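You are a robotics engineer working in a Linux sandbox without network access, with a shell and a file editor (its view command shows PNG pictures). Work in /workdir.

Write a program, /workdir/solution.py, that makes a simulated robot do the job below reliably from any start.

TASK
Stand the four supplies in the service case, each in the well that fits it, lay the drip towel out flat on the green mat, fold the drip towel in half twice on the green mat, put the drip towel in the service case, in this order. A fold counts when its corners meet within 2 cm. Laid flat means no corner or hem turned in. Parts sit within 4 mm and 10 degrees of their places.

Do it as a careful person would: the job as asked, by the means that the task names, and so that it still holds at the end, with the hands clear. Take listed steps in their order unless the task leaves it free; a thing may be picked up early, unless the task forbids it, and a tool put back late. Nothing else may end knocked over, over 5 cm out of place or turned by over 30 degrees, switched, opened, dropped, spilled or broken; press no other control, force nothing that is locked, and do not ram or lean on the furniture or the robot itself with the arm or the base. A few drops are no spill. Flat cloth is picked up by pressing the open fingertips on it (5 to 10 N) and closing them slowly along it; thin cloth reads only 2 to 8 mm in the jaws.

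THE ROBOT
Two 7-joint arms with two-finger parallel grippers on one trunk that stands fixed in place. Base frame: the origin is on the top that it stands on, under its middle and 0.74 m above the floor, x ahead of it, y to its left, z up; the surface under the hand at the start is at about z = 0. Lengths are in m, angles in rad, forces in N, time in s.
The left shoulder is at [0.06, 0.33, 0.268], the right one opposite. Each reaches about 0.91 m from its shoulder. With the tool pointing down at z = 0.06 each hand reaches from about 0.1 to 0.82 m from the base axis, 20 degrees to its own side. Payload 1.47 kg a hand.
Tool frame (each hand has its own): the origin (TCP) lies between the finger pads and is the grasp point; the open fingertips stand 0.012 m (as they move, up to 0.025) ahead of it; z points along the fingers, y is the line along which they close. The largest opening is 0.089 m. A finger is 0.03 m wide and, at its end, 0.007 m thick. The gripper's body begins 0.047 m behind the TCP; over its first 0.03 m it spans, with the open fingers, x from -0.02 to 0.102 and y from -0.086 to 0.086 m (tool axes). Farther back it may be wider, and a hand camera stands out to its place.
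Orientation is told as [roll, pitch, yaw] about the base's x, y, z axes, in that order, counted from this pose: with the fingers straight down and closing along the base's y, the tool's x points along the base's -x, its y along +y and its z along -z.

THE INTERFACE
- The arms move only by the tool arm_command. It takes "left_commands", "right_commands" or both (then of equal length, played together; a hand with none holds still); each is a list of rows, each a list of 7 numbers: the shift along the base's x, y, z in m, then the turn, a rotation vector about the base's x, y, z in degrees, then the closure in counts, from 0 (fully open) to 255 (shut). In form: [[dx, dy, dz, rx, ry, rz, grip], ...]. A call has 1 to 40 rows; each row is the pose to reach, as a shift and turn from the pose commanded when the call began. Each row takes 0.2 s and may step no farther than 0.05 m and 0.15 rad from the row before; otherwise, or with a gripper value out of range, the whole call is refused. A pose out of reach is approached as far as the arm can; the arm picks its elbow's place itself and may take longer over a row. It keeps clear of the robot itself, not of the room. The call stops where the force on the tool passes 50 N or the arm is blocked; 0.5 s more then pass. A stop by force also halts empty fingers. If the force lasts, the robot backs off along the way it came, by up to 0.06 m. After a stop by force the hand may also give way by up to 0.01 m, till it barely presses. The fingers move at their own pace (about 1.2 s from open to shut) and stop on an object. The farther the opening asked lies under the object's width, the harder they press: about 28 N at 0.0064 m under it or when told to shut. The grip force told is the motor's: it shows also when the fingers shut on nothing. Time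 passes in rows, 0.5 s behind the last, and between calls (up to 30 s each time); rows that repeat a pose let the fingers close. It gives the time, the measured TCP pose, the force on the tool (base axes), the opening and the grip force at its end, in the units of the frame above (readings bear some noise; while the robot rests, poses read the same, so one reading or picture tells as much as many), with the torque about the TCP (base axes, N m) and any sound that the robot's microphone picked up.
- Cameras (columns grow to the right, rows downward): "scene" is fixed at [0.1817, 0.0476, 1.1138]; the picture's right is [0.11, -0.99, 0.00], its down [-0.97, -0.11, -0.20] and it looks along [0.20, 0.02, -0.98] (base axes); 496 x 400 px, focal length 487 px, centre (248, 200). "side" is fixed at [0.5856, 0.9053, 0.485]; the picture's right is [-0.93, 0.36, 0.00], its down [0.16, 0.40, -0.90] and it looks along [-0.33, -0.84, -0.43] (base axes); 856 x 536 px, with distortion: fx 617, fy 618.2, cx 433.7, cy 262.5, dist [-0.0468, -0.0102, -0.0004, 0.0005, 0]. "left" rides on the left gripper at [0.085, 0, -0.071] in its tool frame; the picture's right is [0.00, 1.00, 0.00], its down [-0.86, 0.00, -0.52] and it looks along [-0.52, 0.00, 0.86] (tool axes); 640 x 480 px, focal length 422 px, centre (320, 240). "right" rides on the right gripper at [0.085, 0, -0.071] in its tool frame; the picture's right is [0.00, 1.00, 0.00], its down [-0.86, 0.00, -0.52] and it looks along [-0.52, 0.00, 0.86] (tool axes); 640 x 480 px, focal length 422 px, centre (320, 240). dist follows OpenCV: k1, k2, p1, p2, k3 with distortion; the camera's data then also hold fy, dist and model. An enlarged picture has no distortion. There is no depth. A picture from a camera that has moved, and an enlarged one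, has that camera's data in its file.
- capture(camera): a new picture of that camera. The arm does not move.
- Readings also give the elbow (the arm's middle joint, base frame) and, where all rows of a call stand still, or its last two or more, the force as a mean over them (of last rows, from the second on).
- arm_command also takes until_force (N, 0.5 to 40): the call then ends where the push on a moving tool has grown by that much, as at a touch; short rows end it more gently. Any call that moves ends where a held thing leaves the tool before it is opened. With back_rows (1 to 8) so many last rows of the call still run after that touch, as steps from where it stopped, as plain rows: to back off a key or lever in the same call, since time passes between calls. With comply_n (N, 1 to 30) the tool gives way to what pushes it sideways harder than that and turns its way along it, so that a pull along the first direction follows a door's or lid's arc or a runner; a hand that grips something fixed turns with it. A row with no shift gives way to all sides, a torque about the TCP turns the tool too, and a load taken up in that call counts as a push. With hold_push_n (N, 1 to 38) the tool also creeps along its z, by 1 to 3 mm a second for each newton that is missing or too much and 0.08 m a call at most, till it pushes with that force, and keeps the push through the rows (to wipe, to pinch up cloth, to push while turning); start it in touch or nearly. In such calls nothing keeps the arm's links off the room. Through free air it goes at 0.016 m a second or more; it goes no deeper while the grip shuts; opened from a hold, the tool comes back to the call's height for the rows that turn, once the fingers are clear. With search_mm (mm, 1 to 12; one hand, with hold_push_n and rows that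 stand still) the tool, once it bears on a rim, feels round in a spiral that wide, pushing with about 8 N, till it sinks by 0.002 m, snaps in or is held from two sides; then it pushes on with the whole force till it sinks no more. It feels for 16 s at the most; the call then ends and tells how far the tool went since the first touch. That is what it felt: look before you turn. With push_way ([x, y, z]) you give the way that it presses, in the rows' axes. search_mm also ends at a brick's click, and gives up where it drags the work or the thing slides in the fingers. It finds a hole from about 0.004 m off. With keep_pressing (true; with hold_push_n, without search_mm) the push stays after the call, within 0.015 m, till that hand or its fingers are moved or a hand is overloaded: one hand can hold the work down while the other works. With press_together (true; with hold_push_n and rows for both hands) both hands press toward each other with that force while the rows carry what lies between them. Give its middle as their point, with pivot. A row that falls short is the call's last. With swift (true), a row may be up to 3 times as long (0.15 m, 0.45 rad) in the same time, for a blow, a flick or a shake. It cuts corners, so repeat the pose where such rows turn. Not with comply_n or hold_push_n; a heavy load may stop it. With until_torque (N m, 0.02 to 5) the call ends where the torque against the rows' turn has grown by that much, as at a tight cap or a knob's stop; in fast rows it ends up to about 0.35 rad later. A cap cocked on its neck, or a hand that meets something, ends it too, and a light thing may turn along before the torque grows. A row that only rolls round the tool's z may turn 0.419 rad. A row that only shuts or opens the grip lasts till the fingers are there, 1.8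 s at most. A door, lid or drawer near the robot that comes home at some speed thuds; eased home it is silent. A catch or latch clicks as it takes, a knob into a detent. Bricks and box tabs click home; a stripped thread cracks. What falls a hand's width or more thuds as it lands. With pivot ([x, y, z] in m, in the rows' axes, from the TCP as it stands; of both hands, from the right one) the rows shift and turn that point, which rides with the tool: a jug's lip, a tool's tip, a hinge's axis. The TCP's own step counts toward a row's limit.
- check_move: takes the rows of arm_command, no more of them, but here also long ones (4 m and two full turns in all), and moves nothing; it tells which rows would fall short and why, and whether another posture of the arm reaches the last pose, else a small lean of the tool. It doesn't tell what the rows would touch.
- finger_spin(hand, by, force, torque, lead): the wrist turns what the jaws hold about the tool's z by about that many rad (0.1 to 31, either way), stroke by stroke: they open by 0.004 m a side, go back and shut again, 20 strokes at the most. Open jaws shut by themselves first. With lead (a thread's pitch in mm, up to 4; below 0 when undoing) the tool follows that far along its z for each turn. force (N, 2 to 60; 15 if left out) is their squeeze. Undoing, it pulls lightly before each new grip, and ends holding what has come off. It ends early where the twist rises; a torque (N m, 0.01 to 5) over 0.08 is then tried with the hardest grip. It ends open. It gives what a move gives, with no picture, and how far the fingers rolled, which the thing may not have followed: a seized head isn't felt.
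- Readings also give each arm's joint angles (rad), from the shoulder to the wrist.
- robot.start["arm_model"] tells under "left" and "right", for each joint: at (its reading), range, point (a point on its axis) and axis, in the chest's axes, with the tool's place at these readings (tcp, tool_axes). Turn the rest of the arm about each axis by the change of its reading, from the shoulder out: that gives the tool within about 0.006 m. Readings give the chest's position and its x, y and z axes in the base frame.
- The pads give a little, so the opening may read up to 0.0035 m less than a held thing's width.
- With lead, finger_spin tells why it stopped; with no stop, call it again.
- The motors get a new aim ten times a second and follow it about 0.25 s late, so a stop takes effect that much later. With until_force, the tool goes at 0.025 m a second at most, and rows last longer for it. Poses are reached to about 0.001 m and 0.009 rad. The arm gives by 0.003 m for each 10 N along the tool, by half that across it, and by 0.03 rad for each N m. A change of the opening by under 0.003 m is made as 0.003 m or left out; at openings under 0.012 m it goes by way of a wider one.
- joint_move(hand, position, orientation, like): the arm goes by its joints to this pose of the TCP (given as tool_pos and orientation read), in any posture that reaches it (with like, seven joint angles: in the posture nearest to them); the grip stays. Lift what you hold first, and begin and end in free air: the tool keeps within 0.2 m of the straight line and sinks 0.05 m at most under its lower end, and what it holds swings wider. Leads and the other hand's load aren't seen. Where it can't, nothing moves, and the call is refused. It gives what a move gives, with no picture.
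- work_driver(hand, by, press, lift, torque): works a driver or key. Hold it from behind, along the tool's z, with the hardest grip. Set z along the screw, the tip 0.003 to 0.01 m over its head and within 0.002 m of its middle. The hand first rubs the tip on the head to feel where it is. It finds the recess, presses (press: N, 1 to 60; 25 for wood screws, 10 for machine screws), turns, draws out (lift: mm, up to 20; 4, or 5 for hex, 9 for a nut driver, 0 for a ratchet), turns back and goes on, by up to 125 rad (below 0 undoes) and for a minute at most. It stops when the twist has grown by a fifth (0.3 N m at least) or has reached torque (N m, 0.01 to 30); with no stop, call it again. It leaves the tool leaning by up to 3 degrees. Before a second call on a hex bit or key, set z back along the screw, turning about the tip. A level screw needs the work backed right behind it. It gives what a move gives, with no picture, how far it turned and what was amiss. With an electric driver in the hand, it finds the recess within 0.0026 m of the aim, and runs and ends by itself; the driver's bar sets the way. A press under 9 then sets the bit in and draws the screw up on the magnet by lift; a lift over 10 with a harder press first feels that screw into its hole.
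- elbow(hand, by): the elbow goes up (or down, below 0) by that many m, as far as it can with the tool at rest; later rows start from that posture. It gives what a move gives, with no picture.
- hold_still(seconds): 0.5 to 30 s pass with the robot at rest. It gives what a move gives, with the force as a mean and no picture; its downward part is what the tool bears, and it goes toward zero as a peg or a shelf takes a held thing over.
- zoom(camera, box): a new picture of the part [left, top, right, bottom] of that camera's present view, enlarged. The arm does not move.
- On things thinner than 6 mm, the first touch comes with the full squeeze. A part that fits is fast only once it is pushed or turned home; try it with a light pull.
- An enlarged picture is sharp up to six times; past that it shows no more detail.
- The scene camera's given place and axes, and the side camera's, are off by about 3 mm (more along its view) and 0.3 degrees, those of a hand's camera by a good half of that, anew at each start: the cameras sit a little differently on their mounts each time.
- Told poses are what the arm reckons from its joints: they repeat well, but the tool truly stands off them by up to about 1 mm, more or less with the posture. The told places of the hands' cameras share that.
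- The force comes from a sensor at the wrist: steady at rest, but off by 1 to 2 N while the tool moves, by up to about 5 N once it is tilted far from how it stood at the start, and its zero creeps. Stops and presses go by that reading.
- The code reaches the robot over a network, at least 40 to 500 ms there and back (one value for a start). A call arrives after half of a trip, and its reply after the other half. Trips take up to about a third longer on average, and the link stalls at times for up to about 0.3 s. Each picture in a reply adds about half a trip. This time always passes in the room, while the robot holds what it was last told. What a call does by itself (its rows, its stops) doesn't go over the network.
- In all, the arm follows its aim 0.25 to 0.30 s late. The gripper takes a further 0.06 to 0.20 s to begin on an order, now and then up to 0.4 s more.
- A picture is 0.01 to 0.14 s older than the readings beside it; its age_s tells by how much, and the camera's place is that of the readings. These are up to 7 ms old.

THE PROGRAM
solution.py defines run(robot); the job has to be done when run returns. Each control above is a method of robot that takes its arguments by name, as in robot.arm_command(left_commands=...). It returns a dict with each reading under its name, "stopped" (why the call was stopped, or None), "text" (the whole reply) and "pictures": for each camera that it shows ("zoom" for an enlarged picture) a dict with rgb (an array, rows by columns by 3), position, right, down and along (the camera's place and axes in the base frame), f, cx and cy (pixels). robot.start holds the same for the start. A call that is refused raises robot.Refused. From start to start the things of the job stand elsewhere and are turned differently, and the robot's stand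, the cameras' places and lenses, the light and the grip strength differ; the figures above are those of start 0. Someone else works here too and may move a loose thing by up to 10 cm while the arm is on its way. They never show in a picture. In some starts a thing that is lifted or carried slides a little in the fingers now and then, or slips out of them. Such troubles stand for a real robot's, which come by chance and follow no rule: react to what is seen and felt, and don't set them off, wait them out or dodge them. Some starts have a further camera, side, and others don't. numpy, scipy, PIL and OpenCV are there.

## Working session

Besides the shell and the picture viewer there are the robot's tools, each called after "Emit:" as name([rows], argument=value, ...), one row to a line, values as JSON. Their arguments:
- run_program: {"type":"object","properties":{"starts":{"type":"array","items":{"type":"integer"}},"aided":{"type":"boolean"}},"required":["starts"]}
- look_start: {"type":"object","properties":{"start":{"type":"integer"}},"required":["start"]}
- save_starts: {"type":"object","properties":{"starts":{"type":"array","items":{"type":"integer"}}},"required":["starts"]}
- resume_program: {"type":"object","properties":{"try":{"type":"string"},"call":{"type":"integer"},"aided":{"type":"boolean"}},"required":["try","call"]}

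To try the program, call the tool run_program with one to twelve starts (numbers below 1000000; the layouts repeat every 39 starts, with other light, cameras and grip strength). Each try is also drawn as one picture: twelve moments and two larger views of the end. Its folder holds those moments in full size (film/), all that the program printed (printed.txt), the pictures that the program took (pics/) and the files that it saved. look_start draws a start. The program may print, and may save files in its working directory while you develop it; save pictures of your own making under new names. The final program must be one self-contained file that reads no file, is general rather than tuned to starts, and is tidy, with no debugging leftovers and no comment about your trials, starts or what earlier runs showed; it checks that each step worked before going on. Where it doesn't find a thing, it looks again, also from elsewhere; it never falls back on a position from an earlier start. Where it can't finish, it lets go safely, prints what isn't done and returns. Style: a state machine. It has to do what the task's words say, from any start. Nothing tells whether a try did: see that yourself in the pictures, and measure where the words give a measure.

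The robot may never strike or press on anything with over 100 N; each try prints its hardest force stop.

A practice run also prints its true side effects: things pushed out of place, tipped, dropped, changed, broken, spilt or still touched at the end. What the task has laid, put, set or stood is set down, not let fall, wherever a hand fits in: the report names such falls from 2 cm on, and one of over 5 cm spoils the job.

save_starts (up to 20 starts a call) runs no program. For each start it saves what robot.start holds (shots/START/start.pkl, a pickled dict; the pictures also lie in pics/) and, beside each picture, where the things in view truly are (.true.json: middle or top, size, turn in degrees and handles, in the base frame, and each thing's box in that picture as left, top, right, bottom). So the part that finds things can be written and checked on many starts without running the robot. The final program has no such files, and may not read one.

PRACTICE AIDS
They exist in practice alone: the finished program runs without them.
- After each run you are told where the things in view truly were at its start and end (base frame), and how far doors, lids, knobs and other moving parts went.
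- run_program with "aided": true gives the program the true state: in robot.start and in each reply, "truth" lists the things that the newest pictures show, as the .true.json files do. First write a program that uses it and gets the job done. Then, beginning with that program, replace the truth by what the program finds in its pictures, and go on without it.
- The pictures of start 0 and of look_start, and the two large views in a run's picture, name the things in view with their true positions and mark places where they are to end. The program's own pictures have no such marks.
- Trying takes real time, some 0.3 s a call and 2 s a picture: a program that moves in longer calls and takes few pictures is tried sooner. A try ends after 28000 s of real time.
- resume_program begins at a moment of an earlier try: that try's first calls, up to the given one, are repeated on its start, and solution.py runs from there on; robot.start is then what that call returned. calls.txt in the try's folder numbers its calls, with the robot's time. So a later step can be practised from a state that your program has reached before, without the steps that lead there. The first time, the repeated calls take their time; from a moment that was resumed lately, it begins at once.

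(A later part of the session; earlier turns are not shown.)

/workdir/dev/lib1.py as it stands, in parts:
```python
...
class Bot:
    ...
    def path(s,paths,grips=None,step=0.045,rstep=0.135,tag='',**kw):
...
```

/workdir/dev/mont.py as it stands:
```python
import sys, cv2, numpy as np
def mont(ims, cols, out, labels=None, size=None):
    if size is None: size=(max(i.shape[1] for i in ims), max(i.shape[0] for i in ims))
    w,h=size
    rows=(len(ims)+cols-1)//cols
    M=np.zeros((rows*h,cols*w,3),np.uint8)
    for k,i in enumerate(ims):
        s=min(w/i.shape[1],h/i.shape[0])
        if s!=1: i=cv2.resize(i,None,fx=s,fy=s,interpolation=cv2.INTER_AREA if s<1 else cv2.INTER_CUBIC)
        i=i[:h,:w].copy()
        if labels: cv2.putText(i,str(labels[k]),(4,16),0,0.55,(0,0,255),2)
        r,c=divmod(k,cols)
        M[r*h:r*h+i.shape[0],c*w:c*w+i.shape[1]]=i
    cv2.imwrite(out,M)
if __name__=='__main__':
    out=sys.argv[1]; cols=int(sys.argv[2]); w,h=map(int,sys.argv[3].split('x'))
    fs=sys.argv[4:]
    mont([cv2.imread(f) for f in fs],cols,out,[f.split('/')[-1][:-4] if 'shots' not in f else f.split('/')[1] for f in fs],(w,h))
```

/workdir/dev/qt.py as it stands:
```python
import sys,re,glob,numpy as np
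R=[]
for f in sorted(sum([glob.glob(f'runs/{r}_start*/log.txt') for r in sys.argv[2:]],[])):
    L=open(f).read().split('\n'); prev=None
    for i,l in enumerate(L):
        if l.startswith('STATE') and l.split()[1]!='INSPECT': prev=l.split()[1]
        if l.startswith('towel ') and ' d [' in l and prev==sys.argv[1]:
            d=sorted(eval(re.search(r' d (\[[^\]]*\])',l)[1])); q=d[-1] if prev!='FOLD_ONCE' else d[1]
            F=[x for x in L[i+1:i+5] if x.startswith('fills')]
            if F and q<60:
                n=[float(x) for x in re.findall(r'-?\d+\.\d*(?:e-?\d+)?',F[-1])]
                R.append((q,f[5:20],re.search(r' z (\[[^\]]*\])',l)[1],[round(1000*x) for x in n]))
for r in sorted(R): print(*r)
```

View /workdir/dev/m0.png

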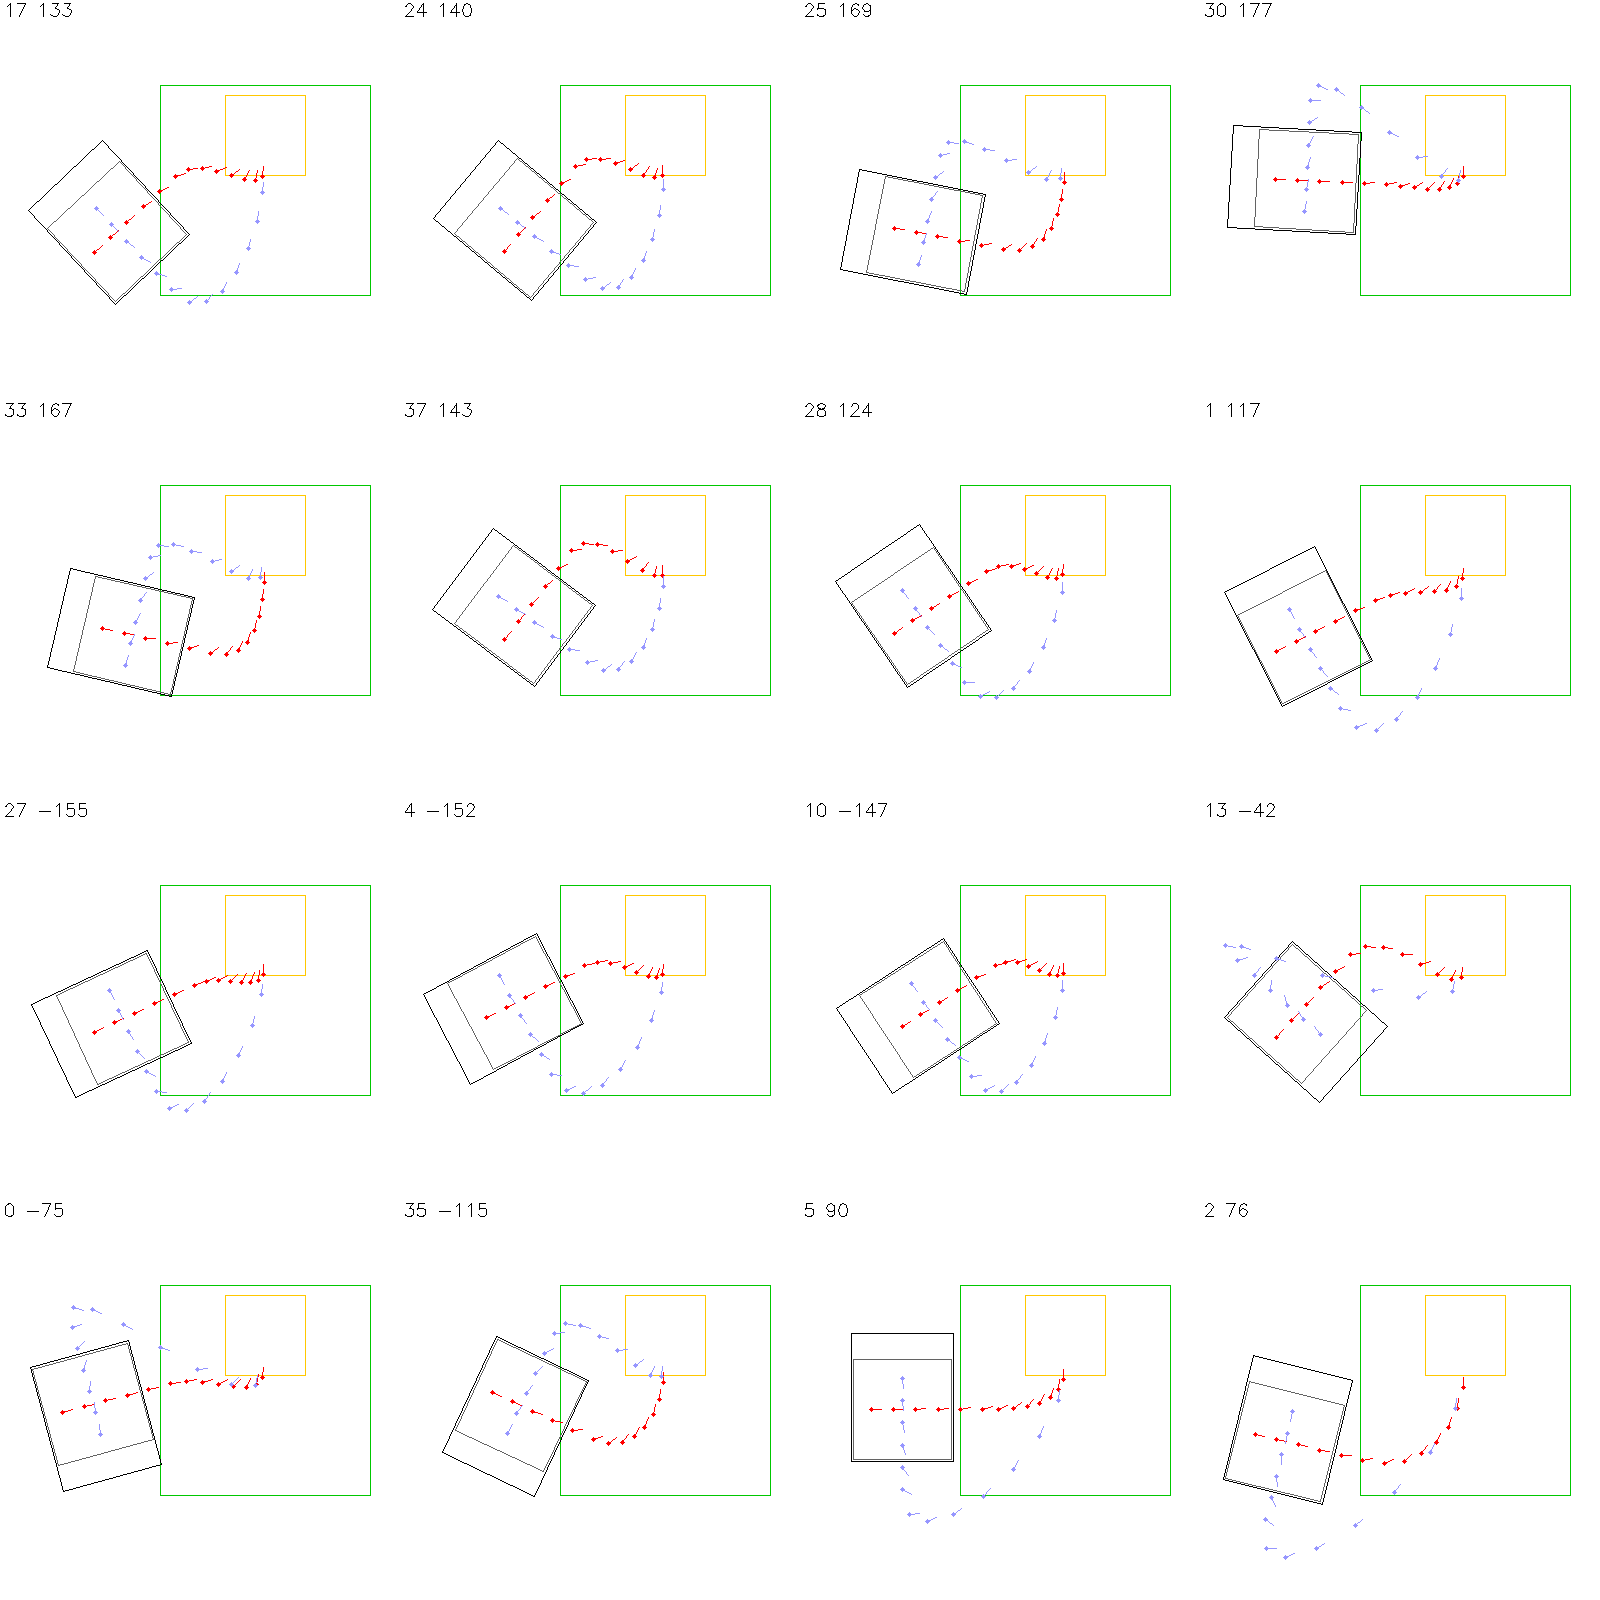

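```bash
cd /workdir; python3 dev/qt.py FOLD_AGAIN 029 030 031 032 038 039 040 041 042 043 2>&1 | cut -c1-170 | tail -90
```

```text
7 038_start123852 [5, 4, 3, 1] [4, 6, 3, 10, 7, 5, 7]
8 029_start0/log. [1, 2, 3, 6] [2, 2, 6, 3, 9, 6, 7]
8 042_start324273 [15, 1, 1, 9] [6, 5, 5, 5, 9, 7, 6]
8 043_start663555 [19, 3, 5, 7] [4, 10, 4, 9, 9, 8, 9]
9 041_start401247 [1, 3, 4, 6] [2, 7, 2, 11, 7, 6, 10]
9 041_start777552 [2, 1, 8, 3] [4, 7, 3, 12, 6, 5, 11]
9 043_start689817 [1, 3, 7, 7] [6, 9, 3, 11, 5, 6, 9]
10 038_start272218 [14, 4, 3, 1] [0, 3, 2, 7, 7, 4, 5]
10 038_start637059 [14, 1, 3, 6] [5, 7, 10, 8, 9, 5, 7]
10 042_start150072 [6, 5, 3, 1] [2, 5, 3, 8, 6, 5, 6]
10 042_start351946 [6, 1, 3, 4] [4, 7, 2, 11, 7, 5, 9]
10 043_start689817 [3, 6, 1, 1] [5, 6, 8, 4, 7, 8, 5]
11 038_start607411 [3, 1, 7, 4] [4, 6, 2, 10, 7, 7, 7]
11 041_start333845 [1, 2, 5, 5] [3, 3, 6, 7, 4, 5, 4]
11 041_start973978 [1, 10, 13, 1] [5, 8, 2, 11, 8, 5, 9]
11 042_start181302 [1, 6, 3, 1] [5, 4, 6, 7, 9, 2, 6]
11 043_start747335 [2, 4, 6, 1] [4, 10, 3, 13, 8, 4, 10]
12 029_start4/log. [3, 6, 1, 1] [4, 2, 7, 4, 6, 7, 5]
12 038_start84551/ [1, 6, 4, 2] [5, 2, 7, 7, 7, 6, 5]
12 042_start856153 [1, 2, 4, 5] [3, 10, 2, 12, 5, 7, 11]
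12 043_start282234 [1, 6, 2, 1] [6, 2, 6, 9, 7, 5, 7]
12 043_start446570 [3, 5, 2, 3] [3, 3, 6, 6, 6, 4, 4]
13 029_start17/log [2, 1, 1, 6] [4, 1, 5, 5, 9, 6, 6]
13 041_start251166 [3, 1, 5, 4] [6, 4, 8, 9, 6, 8, 7]
13 041_start920957 [18, 5, 1, 1] [6, 4, 2, 10, 6, 6, 7]
13 042_start169979 [1, 7, 2, 1] [9, 5, 8, 5, 9, 12, 9]
13 042_start793640 [1, 1, 8, 3] [7, 5, 9, 8, 7, 8, 6]
13 042_start903810 [1, 3, 7, 6] [4, 9, 1, 12, 6, 6, 11]
13 043_start349946 [1, 2, 3, 6] [4, 6, 2, 11, 5, 5, 8]
13 043_start349946 [3, 4, 4, 1] [3, 12, 10, 10, 11, 8, 9]
13 043_start790955 [15, 8, 2, 1] [1, 4, 2, 8, 7, 6, 6]
14 029_start35/log [3, 1, 1, 7] [5, 0, 7, 6, 5, 8, 5]
14 029_start9/log. [3, 13, 18, 1] [2, 3, 6, 7, 8, 4, 5]
14 038_start154567 [2, 1, 7, 4] [7, 5, 7, 7, 11, 11, 8]
14 041_start463557 [3, 4, 7, 1] [3, 1, 5, 5, 5, 7, 5]
14 041_start529139 [2, 8, 1, 2] [3, 3, 5, 5, 10, 7, 8]
14 042_start169979 [3, 1, 7, 5] [8, 12, 4, 16, 7, 7, 14]
14 043_start947609 [1, 3, 4, 1] [6, 2, 5, 7, 9, 3, 6]
15 038_start731309 [3, 6, 1, 2] [4, 3, 9, 7, 5, 7, 6]
15 041_start401247 [2, 1, 1, 6] [6, 5, 3, 10, 9, 7, 8]
15 041_start525917 [1, 5, 3, 1] [2, 6, 3, 7, 8, 7, 7]
15 041_start531812 [4, 1, 15, 11] [6, 5, 6, 9, 6, 10, 10]
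15 042_start217321 [1, 1, 3, 7] [9, 9, 11, 13, 8, 10, 10]
15 042_start70974/ [3, 1, 5, 5] [3, 8, 4, 7, 12, 9, 10]
15 042_start735965 [3, 4, 16, 1] [3, 4, 2, 7, 5, 5, 6]
15 043_start898339 [3, 8, 3, 3] [7, 3, 9, 7, 8, 10, 7]
16 029_start29/log [1, 5, 3, 2] [5, 3, 5, 5, 10, 9, 7]
16 041_start745776 [1, 18, 11, 2] [5, 5, 4, 7, 8, 9, 6]
16 042_start217321 [1, 7, 2, 1] [6, 13, 4, 15, 7, 9, 15]
16 043_start828803 [1, 6, 2, 1] [5, 8, 3, 11, 7, 10, 10]
17 029_start12/log [3, 6, 9, 1] [3, -1, 7, 11, 6, 8, 7]
17 029_start19/log [8, 6, 1, 1] [6, 0, 11, 5, 6, 8, 8]
17 043_start179784 [1, 5, 5, 1] [7, 1, 9, 6, 8, 9, 7]
18 029_start31/log [6, 2, 1, 1] [3, -2, 6, 5, 9, 6, 6]
19 042_start181302 [7, 1, 2, 5] [2, 11, 3, 16, 7, 5, 14]
19 042_start856153 [1, 2, 5, 3] [6, 9, 2, 14, 7, 7, 12]
19 043_start804766 [3, 5, 1, 2] [9, 2, 10, 7, 5, 11, 9]
19 043_start947609 [5, 1, 1, 3] [1, 8, 3, 14, 6, 7, 11]
21 043_start828803 [3, 5, 1, 2] [9, 5, 1, 9, 10, 8, 7]
22 041_start392713 [1, 2, 5, 3] [11, 3, 11, 7, 8, 11, 8]
22 041_start777552 [2, 4, 1, 3] [10, 1, 9, 9, 9, 11, 8]
22 043_start282234 [2, 1, 1, 4] [9, 4, 8, 7, 9, 4, 7]
25 043_start804766 [8, 4, 3, 4] [6, 2, 11, 6, 8, 9, 8]
44 043_start790955 [1, 1, 11, 11] [9, 10, 2, 12, 22, 17, 17]
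45 043_start446570 [1, 3, 1, 10] [18, 13, 6, 15, 20, 27, 23]
45 043_start898339 [1, 5, 1, 1] [15, 2, 22, 10, 9, 11, 18]
46 038_start489037 [15, 1, 1, 1] [-49, 3, 21, 7, 10, 9, 17]
55 029_start2/log. [1, 1, 6, 3] [3, 4, 6, 6, 11, 9, 8]
55 042_start390472 [1, 1, 1, 1] [21, 24, 28, 30, 22, 2, 25]
```

```bash
cd /workdir; ls runs/038_start607411 | grep -e stow -e confirm | grep png; ls runs/041_start531812 | grep -e stow -e confirm | grep png; grep -A22 'act stow' runs/038_start607411/log.txt | cut -c1-210 | head -30;  grep -A22 'act stow' runs/041_start531812/log.txt | cut -c1-210 | head -30
```

```text
o05stow.png
x034_stow_l.png
x035_confirm_l.png
x036_confirm_l.png
o08stow.png
x043_stow_l.png
x044_confirm_l.png
x045_confirm_l.png
act stow [[0.401, 0.012]]
enter 3.61 [('left', 1)]
  #177 [430.2/988] joint  dq=0.00 | l [0.383 0.014 0.13 ] [ 0.1   0.   -1.66] F=[ 0.  -0.4  0. ] w=0.0888 g=0.0 q=[ 0.1  0.7  1.1  1.8  2.3 -1.1 -0.2]  
  #178 [431.8/991] arm_c4  | l [0.383 0.013 0.031] [ 0.1   0.   -1.66] F=[-0.2 -0.4  0.3] w=0.0356 g=0.1 q=[ 0.2  0.8  0.9  1.8  2.2 -0.9 -0. ]  
  #179 [435.3/1013] arm_c14 {'hold_push_n': 6.0} | l [0.402 0.011 0.027] [ 0.1   0.   -1.66] F=[-1.5 -0.3  5.9] w=0.0044 g=27.3 q=[ 0.2  0.9  0.9  1.8  2.1 -0.9 -0.1]  
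pinched ['left']
  #180 [436.5/1023] arm_c2  | l [0.4   0.012 0.072] [-0.   -0.   -1.66] F=[-0.2 -0.2  0. ] w=0.0044 g=28.0 q=[ 0.1  0.9  1.   1.6  2.3 -1.1 -0.3]  
  #181 [444.1/1081] arm_c34  | l [0.219 0.309 0.04 ] [-0.22 -0.02 -1.83] F=[-0.3  0.1  0.8] w=0.004 g=27.1 q=[-1.1  0.5  1.5  2.7  2.5 -0.8 -0.8]  
letgo [0.004]
  #182 [445.7/1089] arm_c1  | l [0.219 0.309 0.04 ] [-0.22 -0.03 -1.83] F=[-0.3 -0.3  0.2] w=0.03 g=0.0 q=[-1.1  0.5  1.5  2.7  2.5 -0.8 -0.8]  
  #183 [447.4/1096] arm_c5  | l [0.227 0.307 0.13 ] [-0.22 -0.03 -1.83] F=[-0.2 -0.4 -0.3] w=0.03 g=0.1 q=[-1.5  0.6  1.9  2.6  2.6 -1.1 -0.9]  
STATE CONFIRM
enter 0.99 [('left', 1)]
  #184 [452.3/1101] joint  dq=0.01 | l [0.384 0.386 0.359] [-0.04  0.47  2.02] F=[-0.1 -0.5 -0.1] w=0.03 g=0.0 q=[-1.8  0.8  2.1  1.8  2.7 -1.4  2.4]  
  #185 [454.3/1104] arm_c1  | l [0.384 0.386 0.359] [-0.04  0.47  2.02] F=[-0.2 -0.4  0. ] w=0.0888 g=0.0 q=[-1.8  0.8  2.1  1.8  2.7 -1.4  2.4]  
  #186 [455.5/1105] hold_ {'seconds': 0.5} | l [0.384 0.386 0.359] [-0.04  0.47  2.02] F=[-0.1 -0.4  0. ] w=0.0888 g=0.0 q=[-1.8  0.8  2.1  1.8  2.7 -1.4  2.4] | r [ 0.42 -0.52  0.36] [ 0.3   0.3  -1.56] F=[ 0.
  #187 x035_confirm_l
case <[0.305 0.418 0.   ] y2.95 s0.71>
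SUPPLIES bridge 1.1/4/0 tub 1.2/4/0 dropper 0.7/4/0 bottle 1.5/4/0 case [0.286, 0.319] 169.0
stowed 0.26 top 0.039 z [7, 5, 14, 9] d [10, 50, 64, 4, 60, 14] [[334, 205], [325, 210], [275, 215], [338, 206]]
SUPPLIES bridge 1.1/4/0 tub 1.2/4/0 dropper 0.7/4/0 bottle 1.5/4/0 case [0.286, 0.319] 169.0
in tray [[-69, 79], [-59, 76], [-9, 80], [-73, 77]] [[-69, -78], [80, -78], [84, 76], [-73, 77]]
enter 0.42 [('left', 1)]
act stow [[0.411, 0.018]]
enter 2.18 [('left', 1)]
  #240 [548.3/1281] joint  dq=0.03 | l [0.394 0.018 0.13 ] [-0.1   0.    1.57] F=[-0.3  0.5  0.2] w=0.0888 g=0.1 q=[-0.5  0.2  1.3  2.3 -0.4  0.8 -0.5]  
  #241 [549.8/1283] arm_c4  | l [0.393 0.019 0.031] [-0.1   0.    1.57] F=[-0.9  0.6  0.4] w=0.0352 g=0.0 q=[-0.1  0.5  0.9  2.3 -0.8  0.6 -0.2]  
  #242 [553.4/1298] arm_c14 {'hold_push_n': 6.0} | l [0.412 0.018 0.03 ] [-0.1   0.    1.57] F=[-1.5  0.6  5.3] w=0.0061 g=7.7 q=[-0.1  0.5  0.9  2.3 -0.8  0.6 -0.2]  
pinched ['left']
  #243 [554.6/1306] arm_c2  | l [0.411 0.019 0.073] [-0.   -0.    1.57] F=[-0.5  0.6  0.3] w=0.0045 g=4.0 q=[-0.3  0.4  1.   2.2 -0.6  0.8 -0.4]  
  #244 [560.1/1341] arm_c24  | l [0.337 0.407 0.04 ] [-0.06  0.24  0.02] F=[-1.   0.5  2.2] w=0.0045 g=4.1 q=[-1.9  1.   1.6  2.6 -1.   1.3 -2.6]  
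letgo [0.0045]
  #245 [561.5/1348] arm_c1  | l [0.337 0.407 0.04 ] [-0.06  0.24  0.02] F=[-1.   1.1  0.8] w=0.0296 g=0.0 q=[-1.9  1.   1.6  2.6 -1.   1.3 -2.6]  
  #246 [563.2/1352] arm_c5  | l [0.345 0.41  0.13 ] [-0.07  0.23  0.01] F=[-1.2  1.1  0.5] w=0.0296 g=0.0 q=[-2.   1.   1.9  2.5 -0.8  1.4 -2.7]  
STATE CONFIRM
enter 0.42 [('left', 1)]
  #247 [566.2/1356] joint  dq=0.12 | l [0.401 0.389 0.359] [-0.    0.46  1.57] F=[-1.   1.6  0.1] w=0.0296 g=0.1 q=[-1.6 -0.5  0.8  2.   0.7  1.9 -2.4]  
  #248 [568.0/1358] arm_c1  | l [0.401 0.389 0.358] [-0.    0.46  1.57] F=[-1.1  1.7  0. ] w=0.0883 g=0.1 q=[-1.6 -0.5  0.8  2.   0.7  1.9 -2.4]  
  #249 [569.1/1359] hold_ {'seconds': 0.5} | l [0.401 0.389 0.358] [-0.    0.46  1.57] F=[-1.   1.7  0.2] w=0.0883 g=0.0 q=[-1.6 -0.5  0.8  2.   0.7  1.9 -2.4] | r [ 0.42  -0.519  0.36 ] [ 0.3   0.31 -1.55] F=[
  #250 x044_confirm_l
case <[0.456 0.342 0.   ] y1.58 s0.67>
SUPPLIES bridge 0.8/4/0 tub 1.8/4/0 dropper 0.1/4/0 bottle 0.9/4/0 case [0.354, 0.337] 91.0
stowed 0.28 top 0.027 z [8, 5, 15, 14] d [11, 25, 35, 1, 34, 12] [[397, 257], [397, 268], [416, 285], [396, 256]]
SUPPLIES bridge 0.8/4/0 tub 1.8/4/0 dropper 0.1/4/0 bottle 0.9/4/0 case [0.354, 0.337] 91.0
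in tray [[-81, -66], [-70, -66], [-53, -85], [-82, -65]] [[86, -69], [88, 78], [-66, 90], [-82, -65]]
enter 0.11 [('left', 1)]
```

```bash
cd /workdir; python3 dev/mont.py dev/m0.png 2 800x600 runs/038_start607411/x036_confirm_l.png runs/041_start531812/x045_confirm_l.png
```

```text
(no output)
```

View /workdir/dev/m0.png

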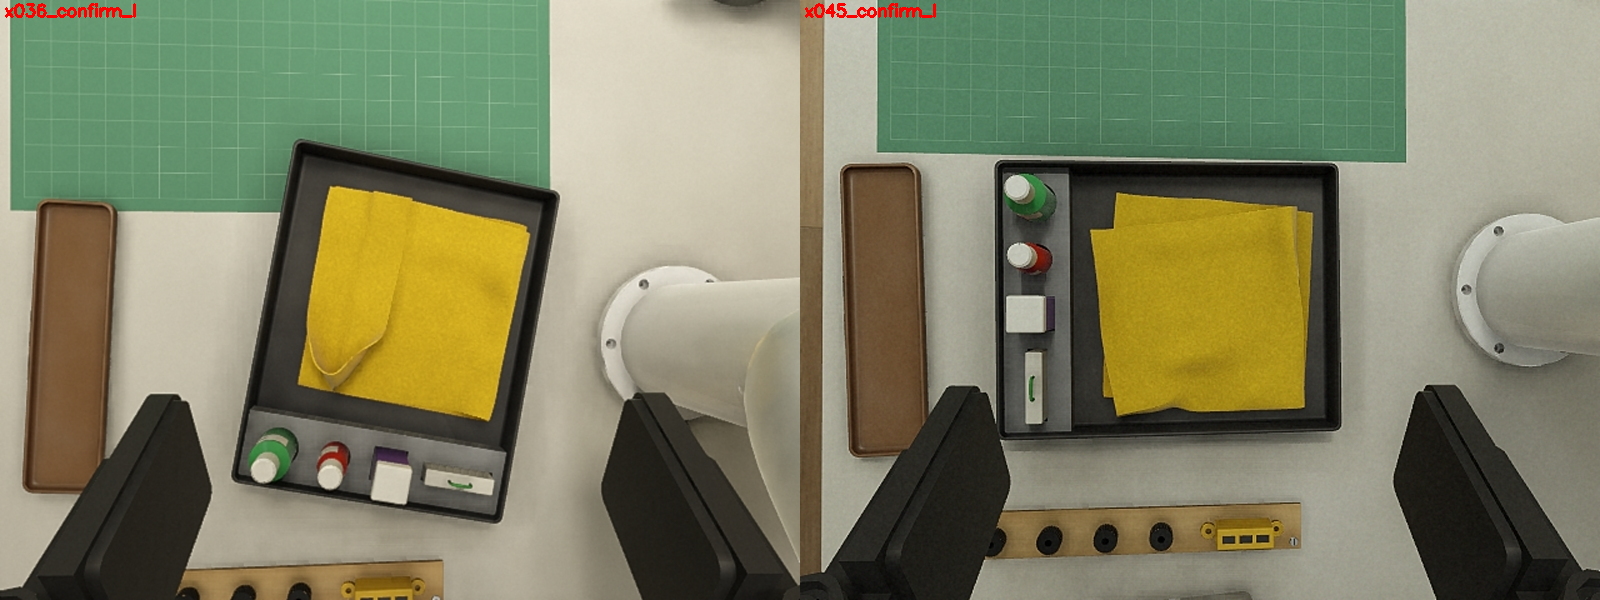

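```bash
cd /workdir; cat > dev/cl.py <<'E'
import sys,glob,os
d=sys.argv[1]; calls=[l.split() for l in open(d+'/calls.txt')]
pics=sorted(int(os.path.basename(f).split('_')[0]) for f in glob.glob(d+'/pics/*.png')); pics=[p for p in pics if p>0]
caps=[c for c in calls if c[3]=='capture']; m=dict(zip(pics,[int(c[0]) for c in caps]))
a,b=m[int(sys.argv[2])],m[int(sys.argv[3])]; t=float(calls[a-1][1])
for c in calls[a-1:b]:
    print(f"{c[0]}:{c[3][:5]}+{float(c[1])-t:.1f}",end=' '); t=float(c[1])
print(t)
E
python3 dev/cl.py runs/045_start153782 495 513; python3 dev/cl.py runs/045_start66124 287 306; python3 dev/cl.py runs/045_start965774 279 297;  python3 dev/cl.py runs/045_start533249 347 376; grep -B3 -A14 'act stow' runs/041_start401247/log.txt | grep -v -e enter -e STATE | cut -c1-150 | head -70
```

```text
438:captu+0.0 439:captu+0.5 440:joint+3.2 441:hold_+1.3 442:captu+0.4 443:joint+2.9 444:joint+4.7 445:arm_c+1.9 446:arm_c+1.9 447:arm_c+3.7 448:arm_c+1.9 449:arm_c+1.3 450:arm_c+1.7 451:arm_c+2.3 452:joint+2.5 453:joint+2.8 454:arm_c+2.1 455:hold_+1.4 456:captu+0.3 1150.3
245:captu+0.0 246:captu+0.2 247:joint+3.1 248:hold_+1.2 249:captu+0.2 250:joint+2.4 251:joint+4.0 252:arm_c+1.6 253:arm_c+2.5 254:arm_c+3.6 255:arm_c+1.1 256:arm_c+1.1 257:arm_c+1.3 258:arm_c+2.1 259:joint+2.3 260:joint+2.2 261:arm_c+1.9 262:hold_+1.2 263:captu+0.2 577.8
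235:captu+0.0 236:captu+0.3 237:joint+2.6 238:hold_+1.2 239:captu+0.2 240:joint+2.1 241:joint+3.9 242:arm_c+1.6 243:arm_c+1.8 244:arm_c+3.6 245:arm_c+1.8 246:arm_c+5.1 247:arm_c+1.3 248:arm_c+1.8 249:joint+2.0 250:arm_c+1.7 251:hold_+1.3 252:captu+0.2 563.2
300:captu+0.0 301:captu+0.4 302:joint+11.2 303:joint+3.5 304:joint+3.6 305:arm_c+2.0 306:arm_c+1.8 307:arm_c+3.5 308:arm_c+1.2 309:arm_c+1.9 310:arm_c+1.7 311:arm_c+1.8 312:arm_c+1.0 313:arm_c+1.9 314:arm_c+1.0 315:arm_c+1.9 316:arm_c+1.6 317:arm_c+1.1 318:arm_c+2.2 319:arm_c+1.4 320:arm_c+1.5 321:arm_c+2.2 322:arm_c+1.6 323:arm_c+2.2 324:joint+2.6 325:joint+2.7 326:arm_c+2.2 327:hold_+1.3 328:captu+0.3 781.8
middle 0.1587 0.8
  #412 [936.4/2473] joint  dq=0.00 | r [ 0.42  -0.519  0.36 ] [ 0.3   0.3  -1.55] F=[ 0.5  0.  -0.3] w=0.0886 g=0.2 q=[-2.1  1.2  2.2  2.  -0.7  1.6 -
act stow [[0.401, 0.015]]
  #413 [941.9/2478] joint  dq=0.02 | l [0.384 0.015 0.13 ] [ 0.1  -0.   -1.61] F=[-0.8  0.2 -0.3] w=0.0889 g=0.1 q=[ 0.2  0.6  0.9  1.7  2.5 -1.  -0.3
  #414 [943.3/2480] arm_c4  | l [0.383 0.015 0.03 ] [ 0.09  0.   -1.61] F=[-0.8  0.6  0.1] w=0.0353 g=0.0 q=[ 0.3  0.8  0.7  1.8  2.4 -0.8 -0.1]  ['st
  #415 [946.7/2490] arm_c14 {'hold_push_n': 6.0} | l [0.401 0.014 0.031] [ 0.11  0.   -1.61] F=[-2.1  0.8  7. ] w=0.0061 g=11.2 q=[ 0.3  0.8  0.7  1.7
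pinched ['left']
  #416 [948.3/2496] arm_c2  | l [0.401 0.016 0.071] [-0.01  0.   -1.6 ] F=[-0.8  0.5 -0.5] w=0.0025 g=27.4 q=[ 0.2  0.8  0.9  1.6  2.4 -1.  -0.3]  ['s
SETBACK the fingers did not catch all layers cleanly
  #417 [949.5/2500] arm_c1  | l [0.401 0.016 0.071] [-0.01  0.   -1.6 ] F=[-0.9  0.8 -0.4] w=0.0252 g=0.0 q=[ 0.2  0.8  0.9  1.6  2.4 -1.  -0.3]  ['st
  #418 [951.1/2502] arm_c5  | l [0.401 0.016 0.17 ] [-0.01  0.   -1.6 ] F=[-0.7  0.1 -0.8] w=0.0252 g=0.0 q=[ 0.2  0.7  1.   1.5  2.5 -1.2 -0.4]  ['st
  #419 [953.5/2505] joint  dq=0.04 | r [ 0.393 -0.199  0.39 ] [-0.09  0.84 -1.64] F=[ 0.4 -0.1 -0.4] w=0.0886 g=0.0 q=[-1.8  1.1  2.2  2.3 -0.1  1.2 -
  #420 [957.5/2508] joint  dq=0.02 | l [0.393 0.171 0.39 ] [0.09 0.83 1.64] F=[-0.3  0.5 -0.3] w=0.0252 g=0.0 q=[ 2.  -0.9 -1.2  1.7  2.9 -1.2  2.4]  
--
middle 0.1581 0.97
  #428 [966.8/2519] joint  dq=0.01 | r [ 0.42  -0.521  0.36 ] [-0.02  0.43 -2.41] F=[ 0.6  0.5 -0.1] w=0.0886 g=0.0 q=[-2.1  1.3  2.2  2.  -0.7  1.6 -
act stow [[0.386, 0.015]]
  #429 [972.7/2526] joint  dq=0.01 | l [0.371 0.015 0.13 ] [ 0.1  -0.   -1.62] F=[-0.7  0.4 -0.3] w=0.0889 g=0.1 q=[ 0.3  0.5  0.8  1.8  2.6 -1.  -0.4
  #430 [974.3/2528] arm_c4  | l [0.371 0.016 0.031] [ 0.1   0.   -1.62] F=[-0.9  0.3 -0.3] w=0.0299 g=0.0 q=[ 0.4  0.7  0.6  1.8  2.5 -0.8 -0.2]  ['st
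  #431 [977.7/2541] arm_c14 {'hold_push_n': 6.0} | l [0.386 0.014 0.031] [ 0.11 -0.   -1.62] F=[-2.8 -0.1  9.4] w=0.0058 g=17.6 q=[ 0.4  0.7  0.6  1.8
pinched ['left']
  #432 [979.2/2546] arm_c2  | l [0.386 0.017 0.071] [-0.01  0.   -1.62] F=[-0.8  0.  -0.7] w=0.0025 g=27.9 q=[ 0.3  0.7  0.8  1.7  2.6 -1.  -0.4]  ['s
SETBACK the fingers did not catch all layers cleanly
  #433 [980.5/2551] arm_c1  | l [0.386 0.017 0.071] [-0.01  0.   -1.62] F=[-0.7 -0.1 -0.4] w=0.0252 g=0.2 q=[ 0.3  0.7  0.8  1.7  2.6 -1.  -0.4]  ['st
  #434 [982.9/2552] arm_c5  | l [0.385 0.017 0.169] [-0.01  0.   -1.62] F=[-0.6  0.3 -0.8] w=0.0252 g=0.1 q=[ 0.2  0.6  0.9  1.6  2.6 -1.2 -0.5]  ['st
  #435 [984.6/2554] joint  dq=0.03 | r [ 0.393 -0.198  0.39 ] [-0.09  0.83 -1.64] F=[0.4 0.2 0. ] w=0.0886 g=0.1 q=[-1.8  1.1  2.2  2.3 -0.1  1.2 -0.9
  #436 [989.1/2557] joint  dq=0.05 | l [0.394 0.171 0.39 ] [0.08 0.83 1.64] F=[-0.9  0.4 -0.4] w=0.0252 g=0.1 q=[-1.   1.2  2.2  1.8  2.6 -1.3  2.7]  
--
middle 0.1574 -0.98
  #444 [998.8/2569] joint  dq=0.01 | r [ 0.42 -0.52  0.36] [ 0.3   0.31 -1.55] F=[ 0.2  0.6 -0.3] w=0.0886 g=0.0 q=[-2.1  1.2  2.2  2.  -0.7  1.6 -1.4
act stow [[0.378, 0.017]]
  #445 [1004.9/2575] joint  dq=0.02 | l [0.359 0.018 0.13 ] [ 0.1   0.   -1.64] F=[-0.6  0.2 -0.4] w=0.0889 g=0.0 q=[ 0.2  0.6  0.9  1.8  2.5 -1.  -0.
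  #446 [1006.8/2577] arm_c4  | l [0.359 0.018 0.031] [ 0.1  -0.   -1.64] F=[-0.7  0.6 -0.9] w=0.0392 g=0.0 q=[ 0.3  0.7  0.8  1.9  2.4 -0.8 -0.1]  ['s
  #447 [1010.2/2588] arm_c14 {'hold_push_n': 6.0} | l [0.379 0.016 0.03 ] [ 0.1  -0.   -1.64] F=[-2.3  0.9  6.8] w=0.0068 g=17.8 q=[ 0.3  0.7  0.8  1.
pinched ['left']
  #448 [1011.8/2598] arm_c2  | l [0.378 0.018 0.071] [ 0.   -0.   -1.64] F=[-1.1  0.5 -0.8] w=0.004 g=28.1 q=[ 0.2  0.8  0.9  1.7  2.5 -1.  -0.3]  ['s
  #449 [1017.0/2638] arm_c23  | l [0.327 0.407 0.041] [-0.    0.   -3.14] F=[-0.5 -0.3  1.6] w=0.004 g=27.5 q=[-1.4  0.8  1.5  2.5  2.  -0.9 -2.2]  ['
letgo [0.004]
  #450 [1018.2/2646] arm_c1  | l [0.327 0.407 0.041] [-0.    0.   -3.14] F=[-0.7  0.4 -0.7] w=0.0299 g=0.0 q=[-1.4  0.8  1.5  2.5  2.  -0.9 -2.2]  ['s
  #451 [1019.9/2653] arm_c5  | l [0.328 0.407 0.13 ] [0.   0.   3.14] F=[-0.8  0.5 -0.8] w=0.0299 g=0.0 q=[-1.6  0.8  1.8  2.4  2.2 -1.1 -2.4]  ['stop
  #452 [1026.0/2661] joint  dq=0.02 | l [0.384 0.388 0.358] [-0.04  0.47  2.02] F=[-0.5  0.3 -0.4] w=0.0299 g=0.0 q=[-1.8  0.7  2.   1.8  2.8 -1.3  2.
  #453 [1027.7/2664] arm_c1  | l [0.384 0.388 0.358] [-0.04  0.47  2.02] F=[-0.7  0.5 -0.3] w=0.0889 g=0.0 q=[-1.8  0.7  2.   1.8  2.8 -1.3  2.3]  ['s
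```

```bash
cd /workdir; sed -n 28,38p runs/045_start66124/rp.txt; python3 dev/cl.py runs/045_start66124 706 742 2>&1 | tail -1; ls runs/045_start66124/pics | grep png | sort -n | awk -F_ '$1>700 && $1<770' | tr '\n' ' '; python3 dev/mont.py dev/m0.png 4 480x360 $(ls runs/045_start66124/pics/*.png | awk -F/ '{split($NF,a,"_"); if (a[1]>=706 && a[1]<=760) print a[1], $0}' | sort -n | cut -d' ' -f2)
```

```text
659: 0.502 [160. 318.] g[ 4.  4. 11.  6.] d8 off-33 -> 1
679: 0.261 [165. 166.] g[2. 9. 9. 7.] d6 off-30 -> 2
701: CASE [182. 171.] g[ 9. 20. 24. 11.] d22 L6.5
706: 0.279 [182. 167.] g[10. 18. 22.  9.] d20 off205 -> None
710: CASE [183. 170.] g[11. 16. 22. 13.] d21 L10.0
718: none
723: 0.160 [183.  94.] g[ 5.  4. 22.  9.] d20 off136 -> None
729: 0.275 [182. 165.] g[10. 19. 21.  9.] d19 off203 -> None
749: 0.401 [158. 283.] g[ 8. 13. 11. 45.] d32 off-22 -> None
766: 0.425 [217. 259.] g[70. 20. 16. 56.] d67 off-61 -> None
783: 0.350 [177. 272.] g[ 4. 92. 23. 16.] d66 off-37 -> None
KeyError: 742
701_left.png 706_left.png 707_right.png 710_left.png 718_left.png 719_right.png 723_left.png 724_right.png 729_left.png 730_right.png 733_left.png 749_left.png 750_right.png 766_left.png 767_right.png 
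```

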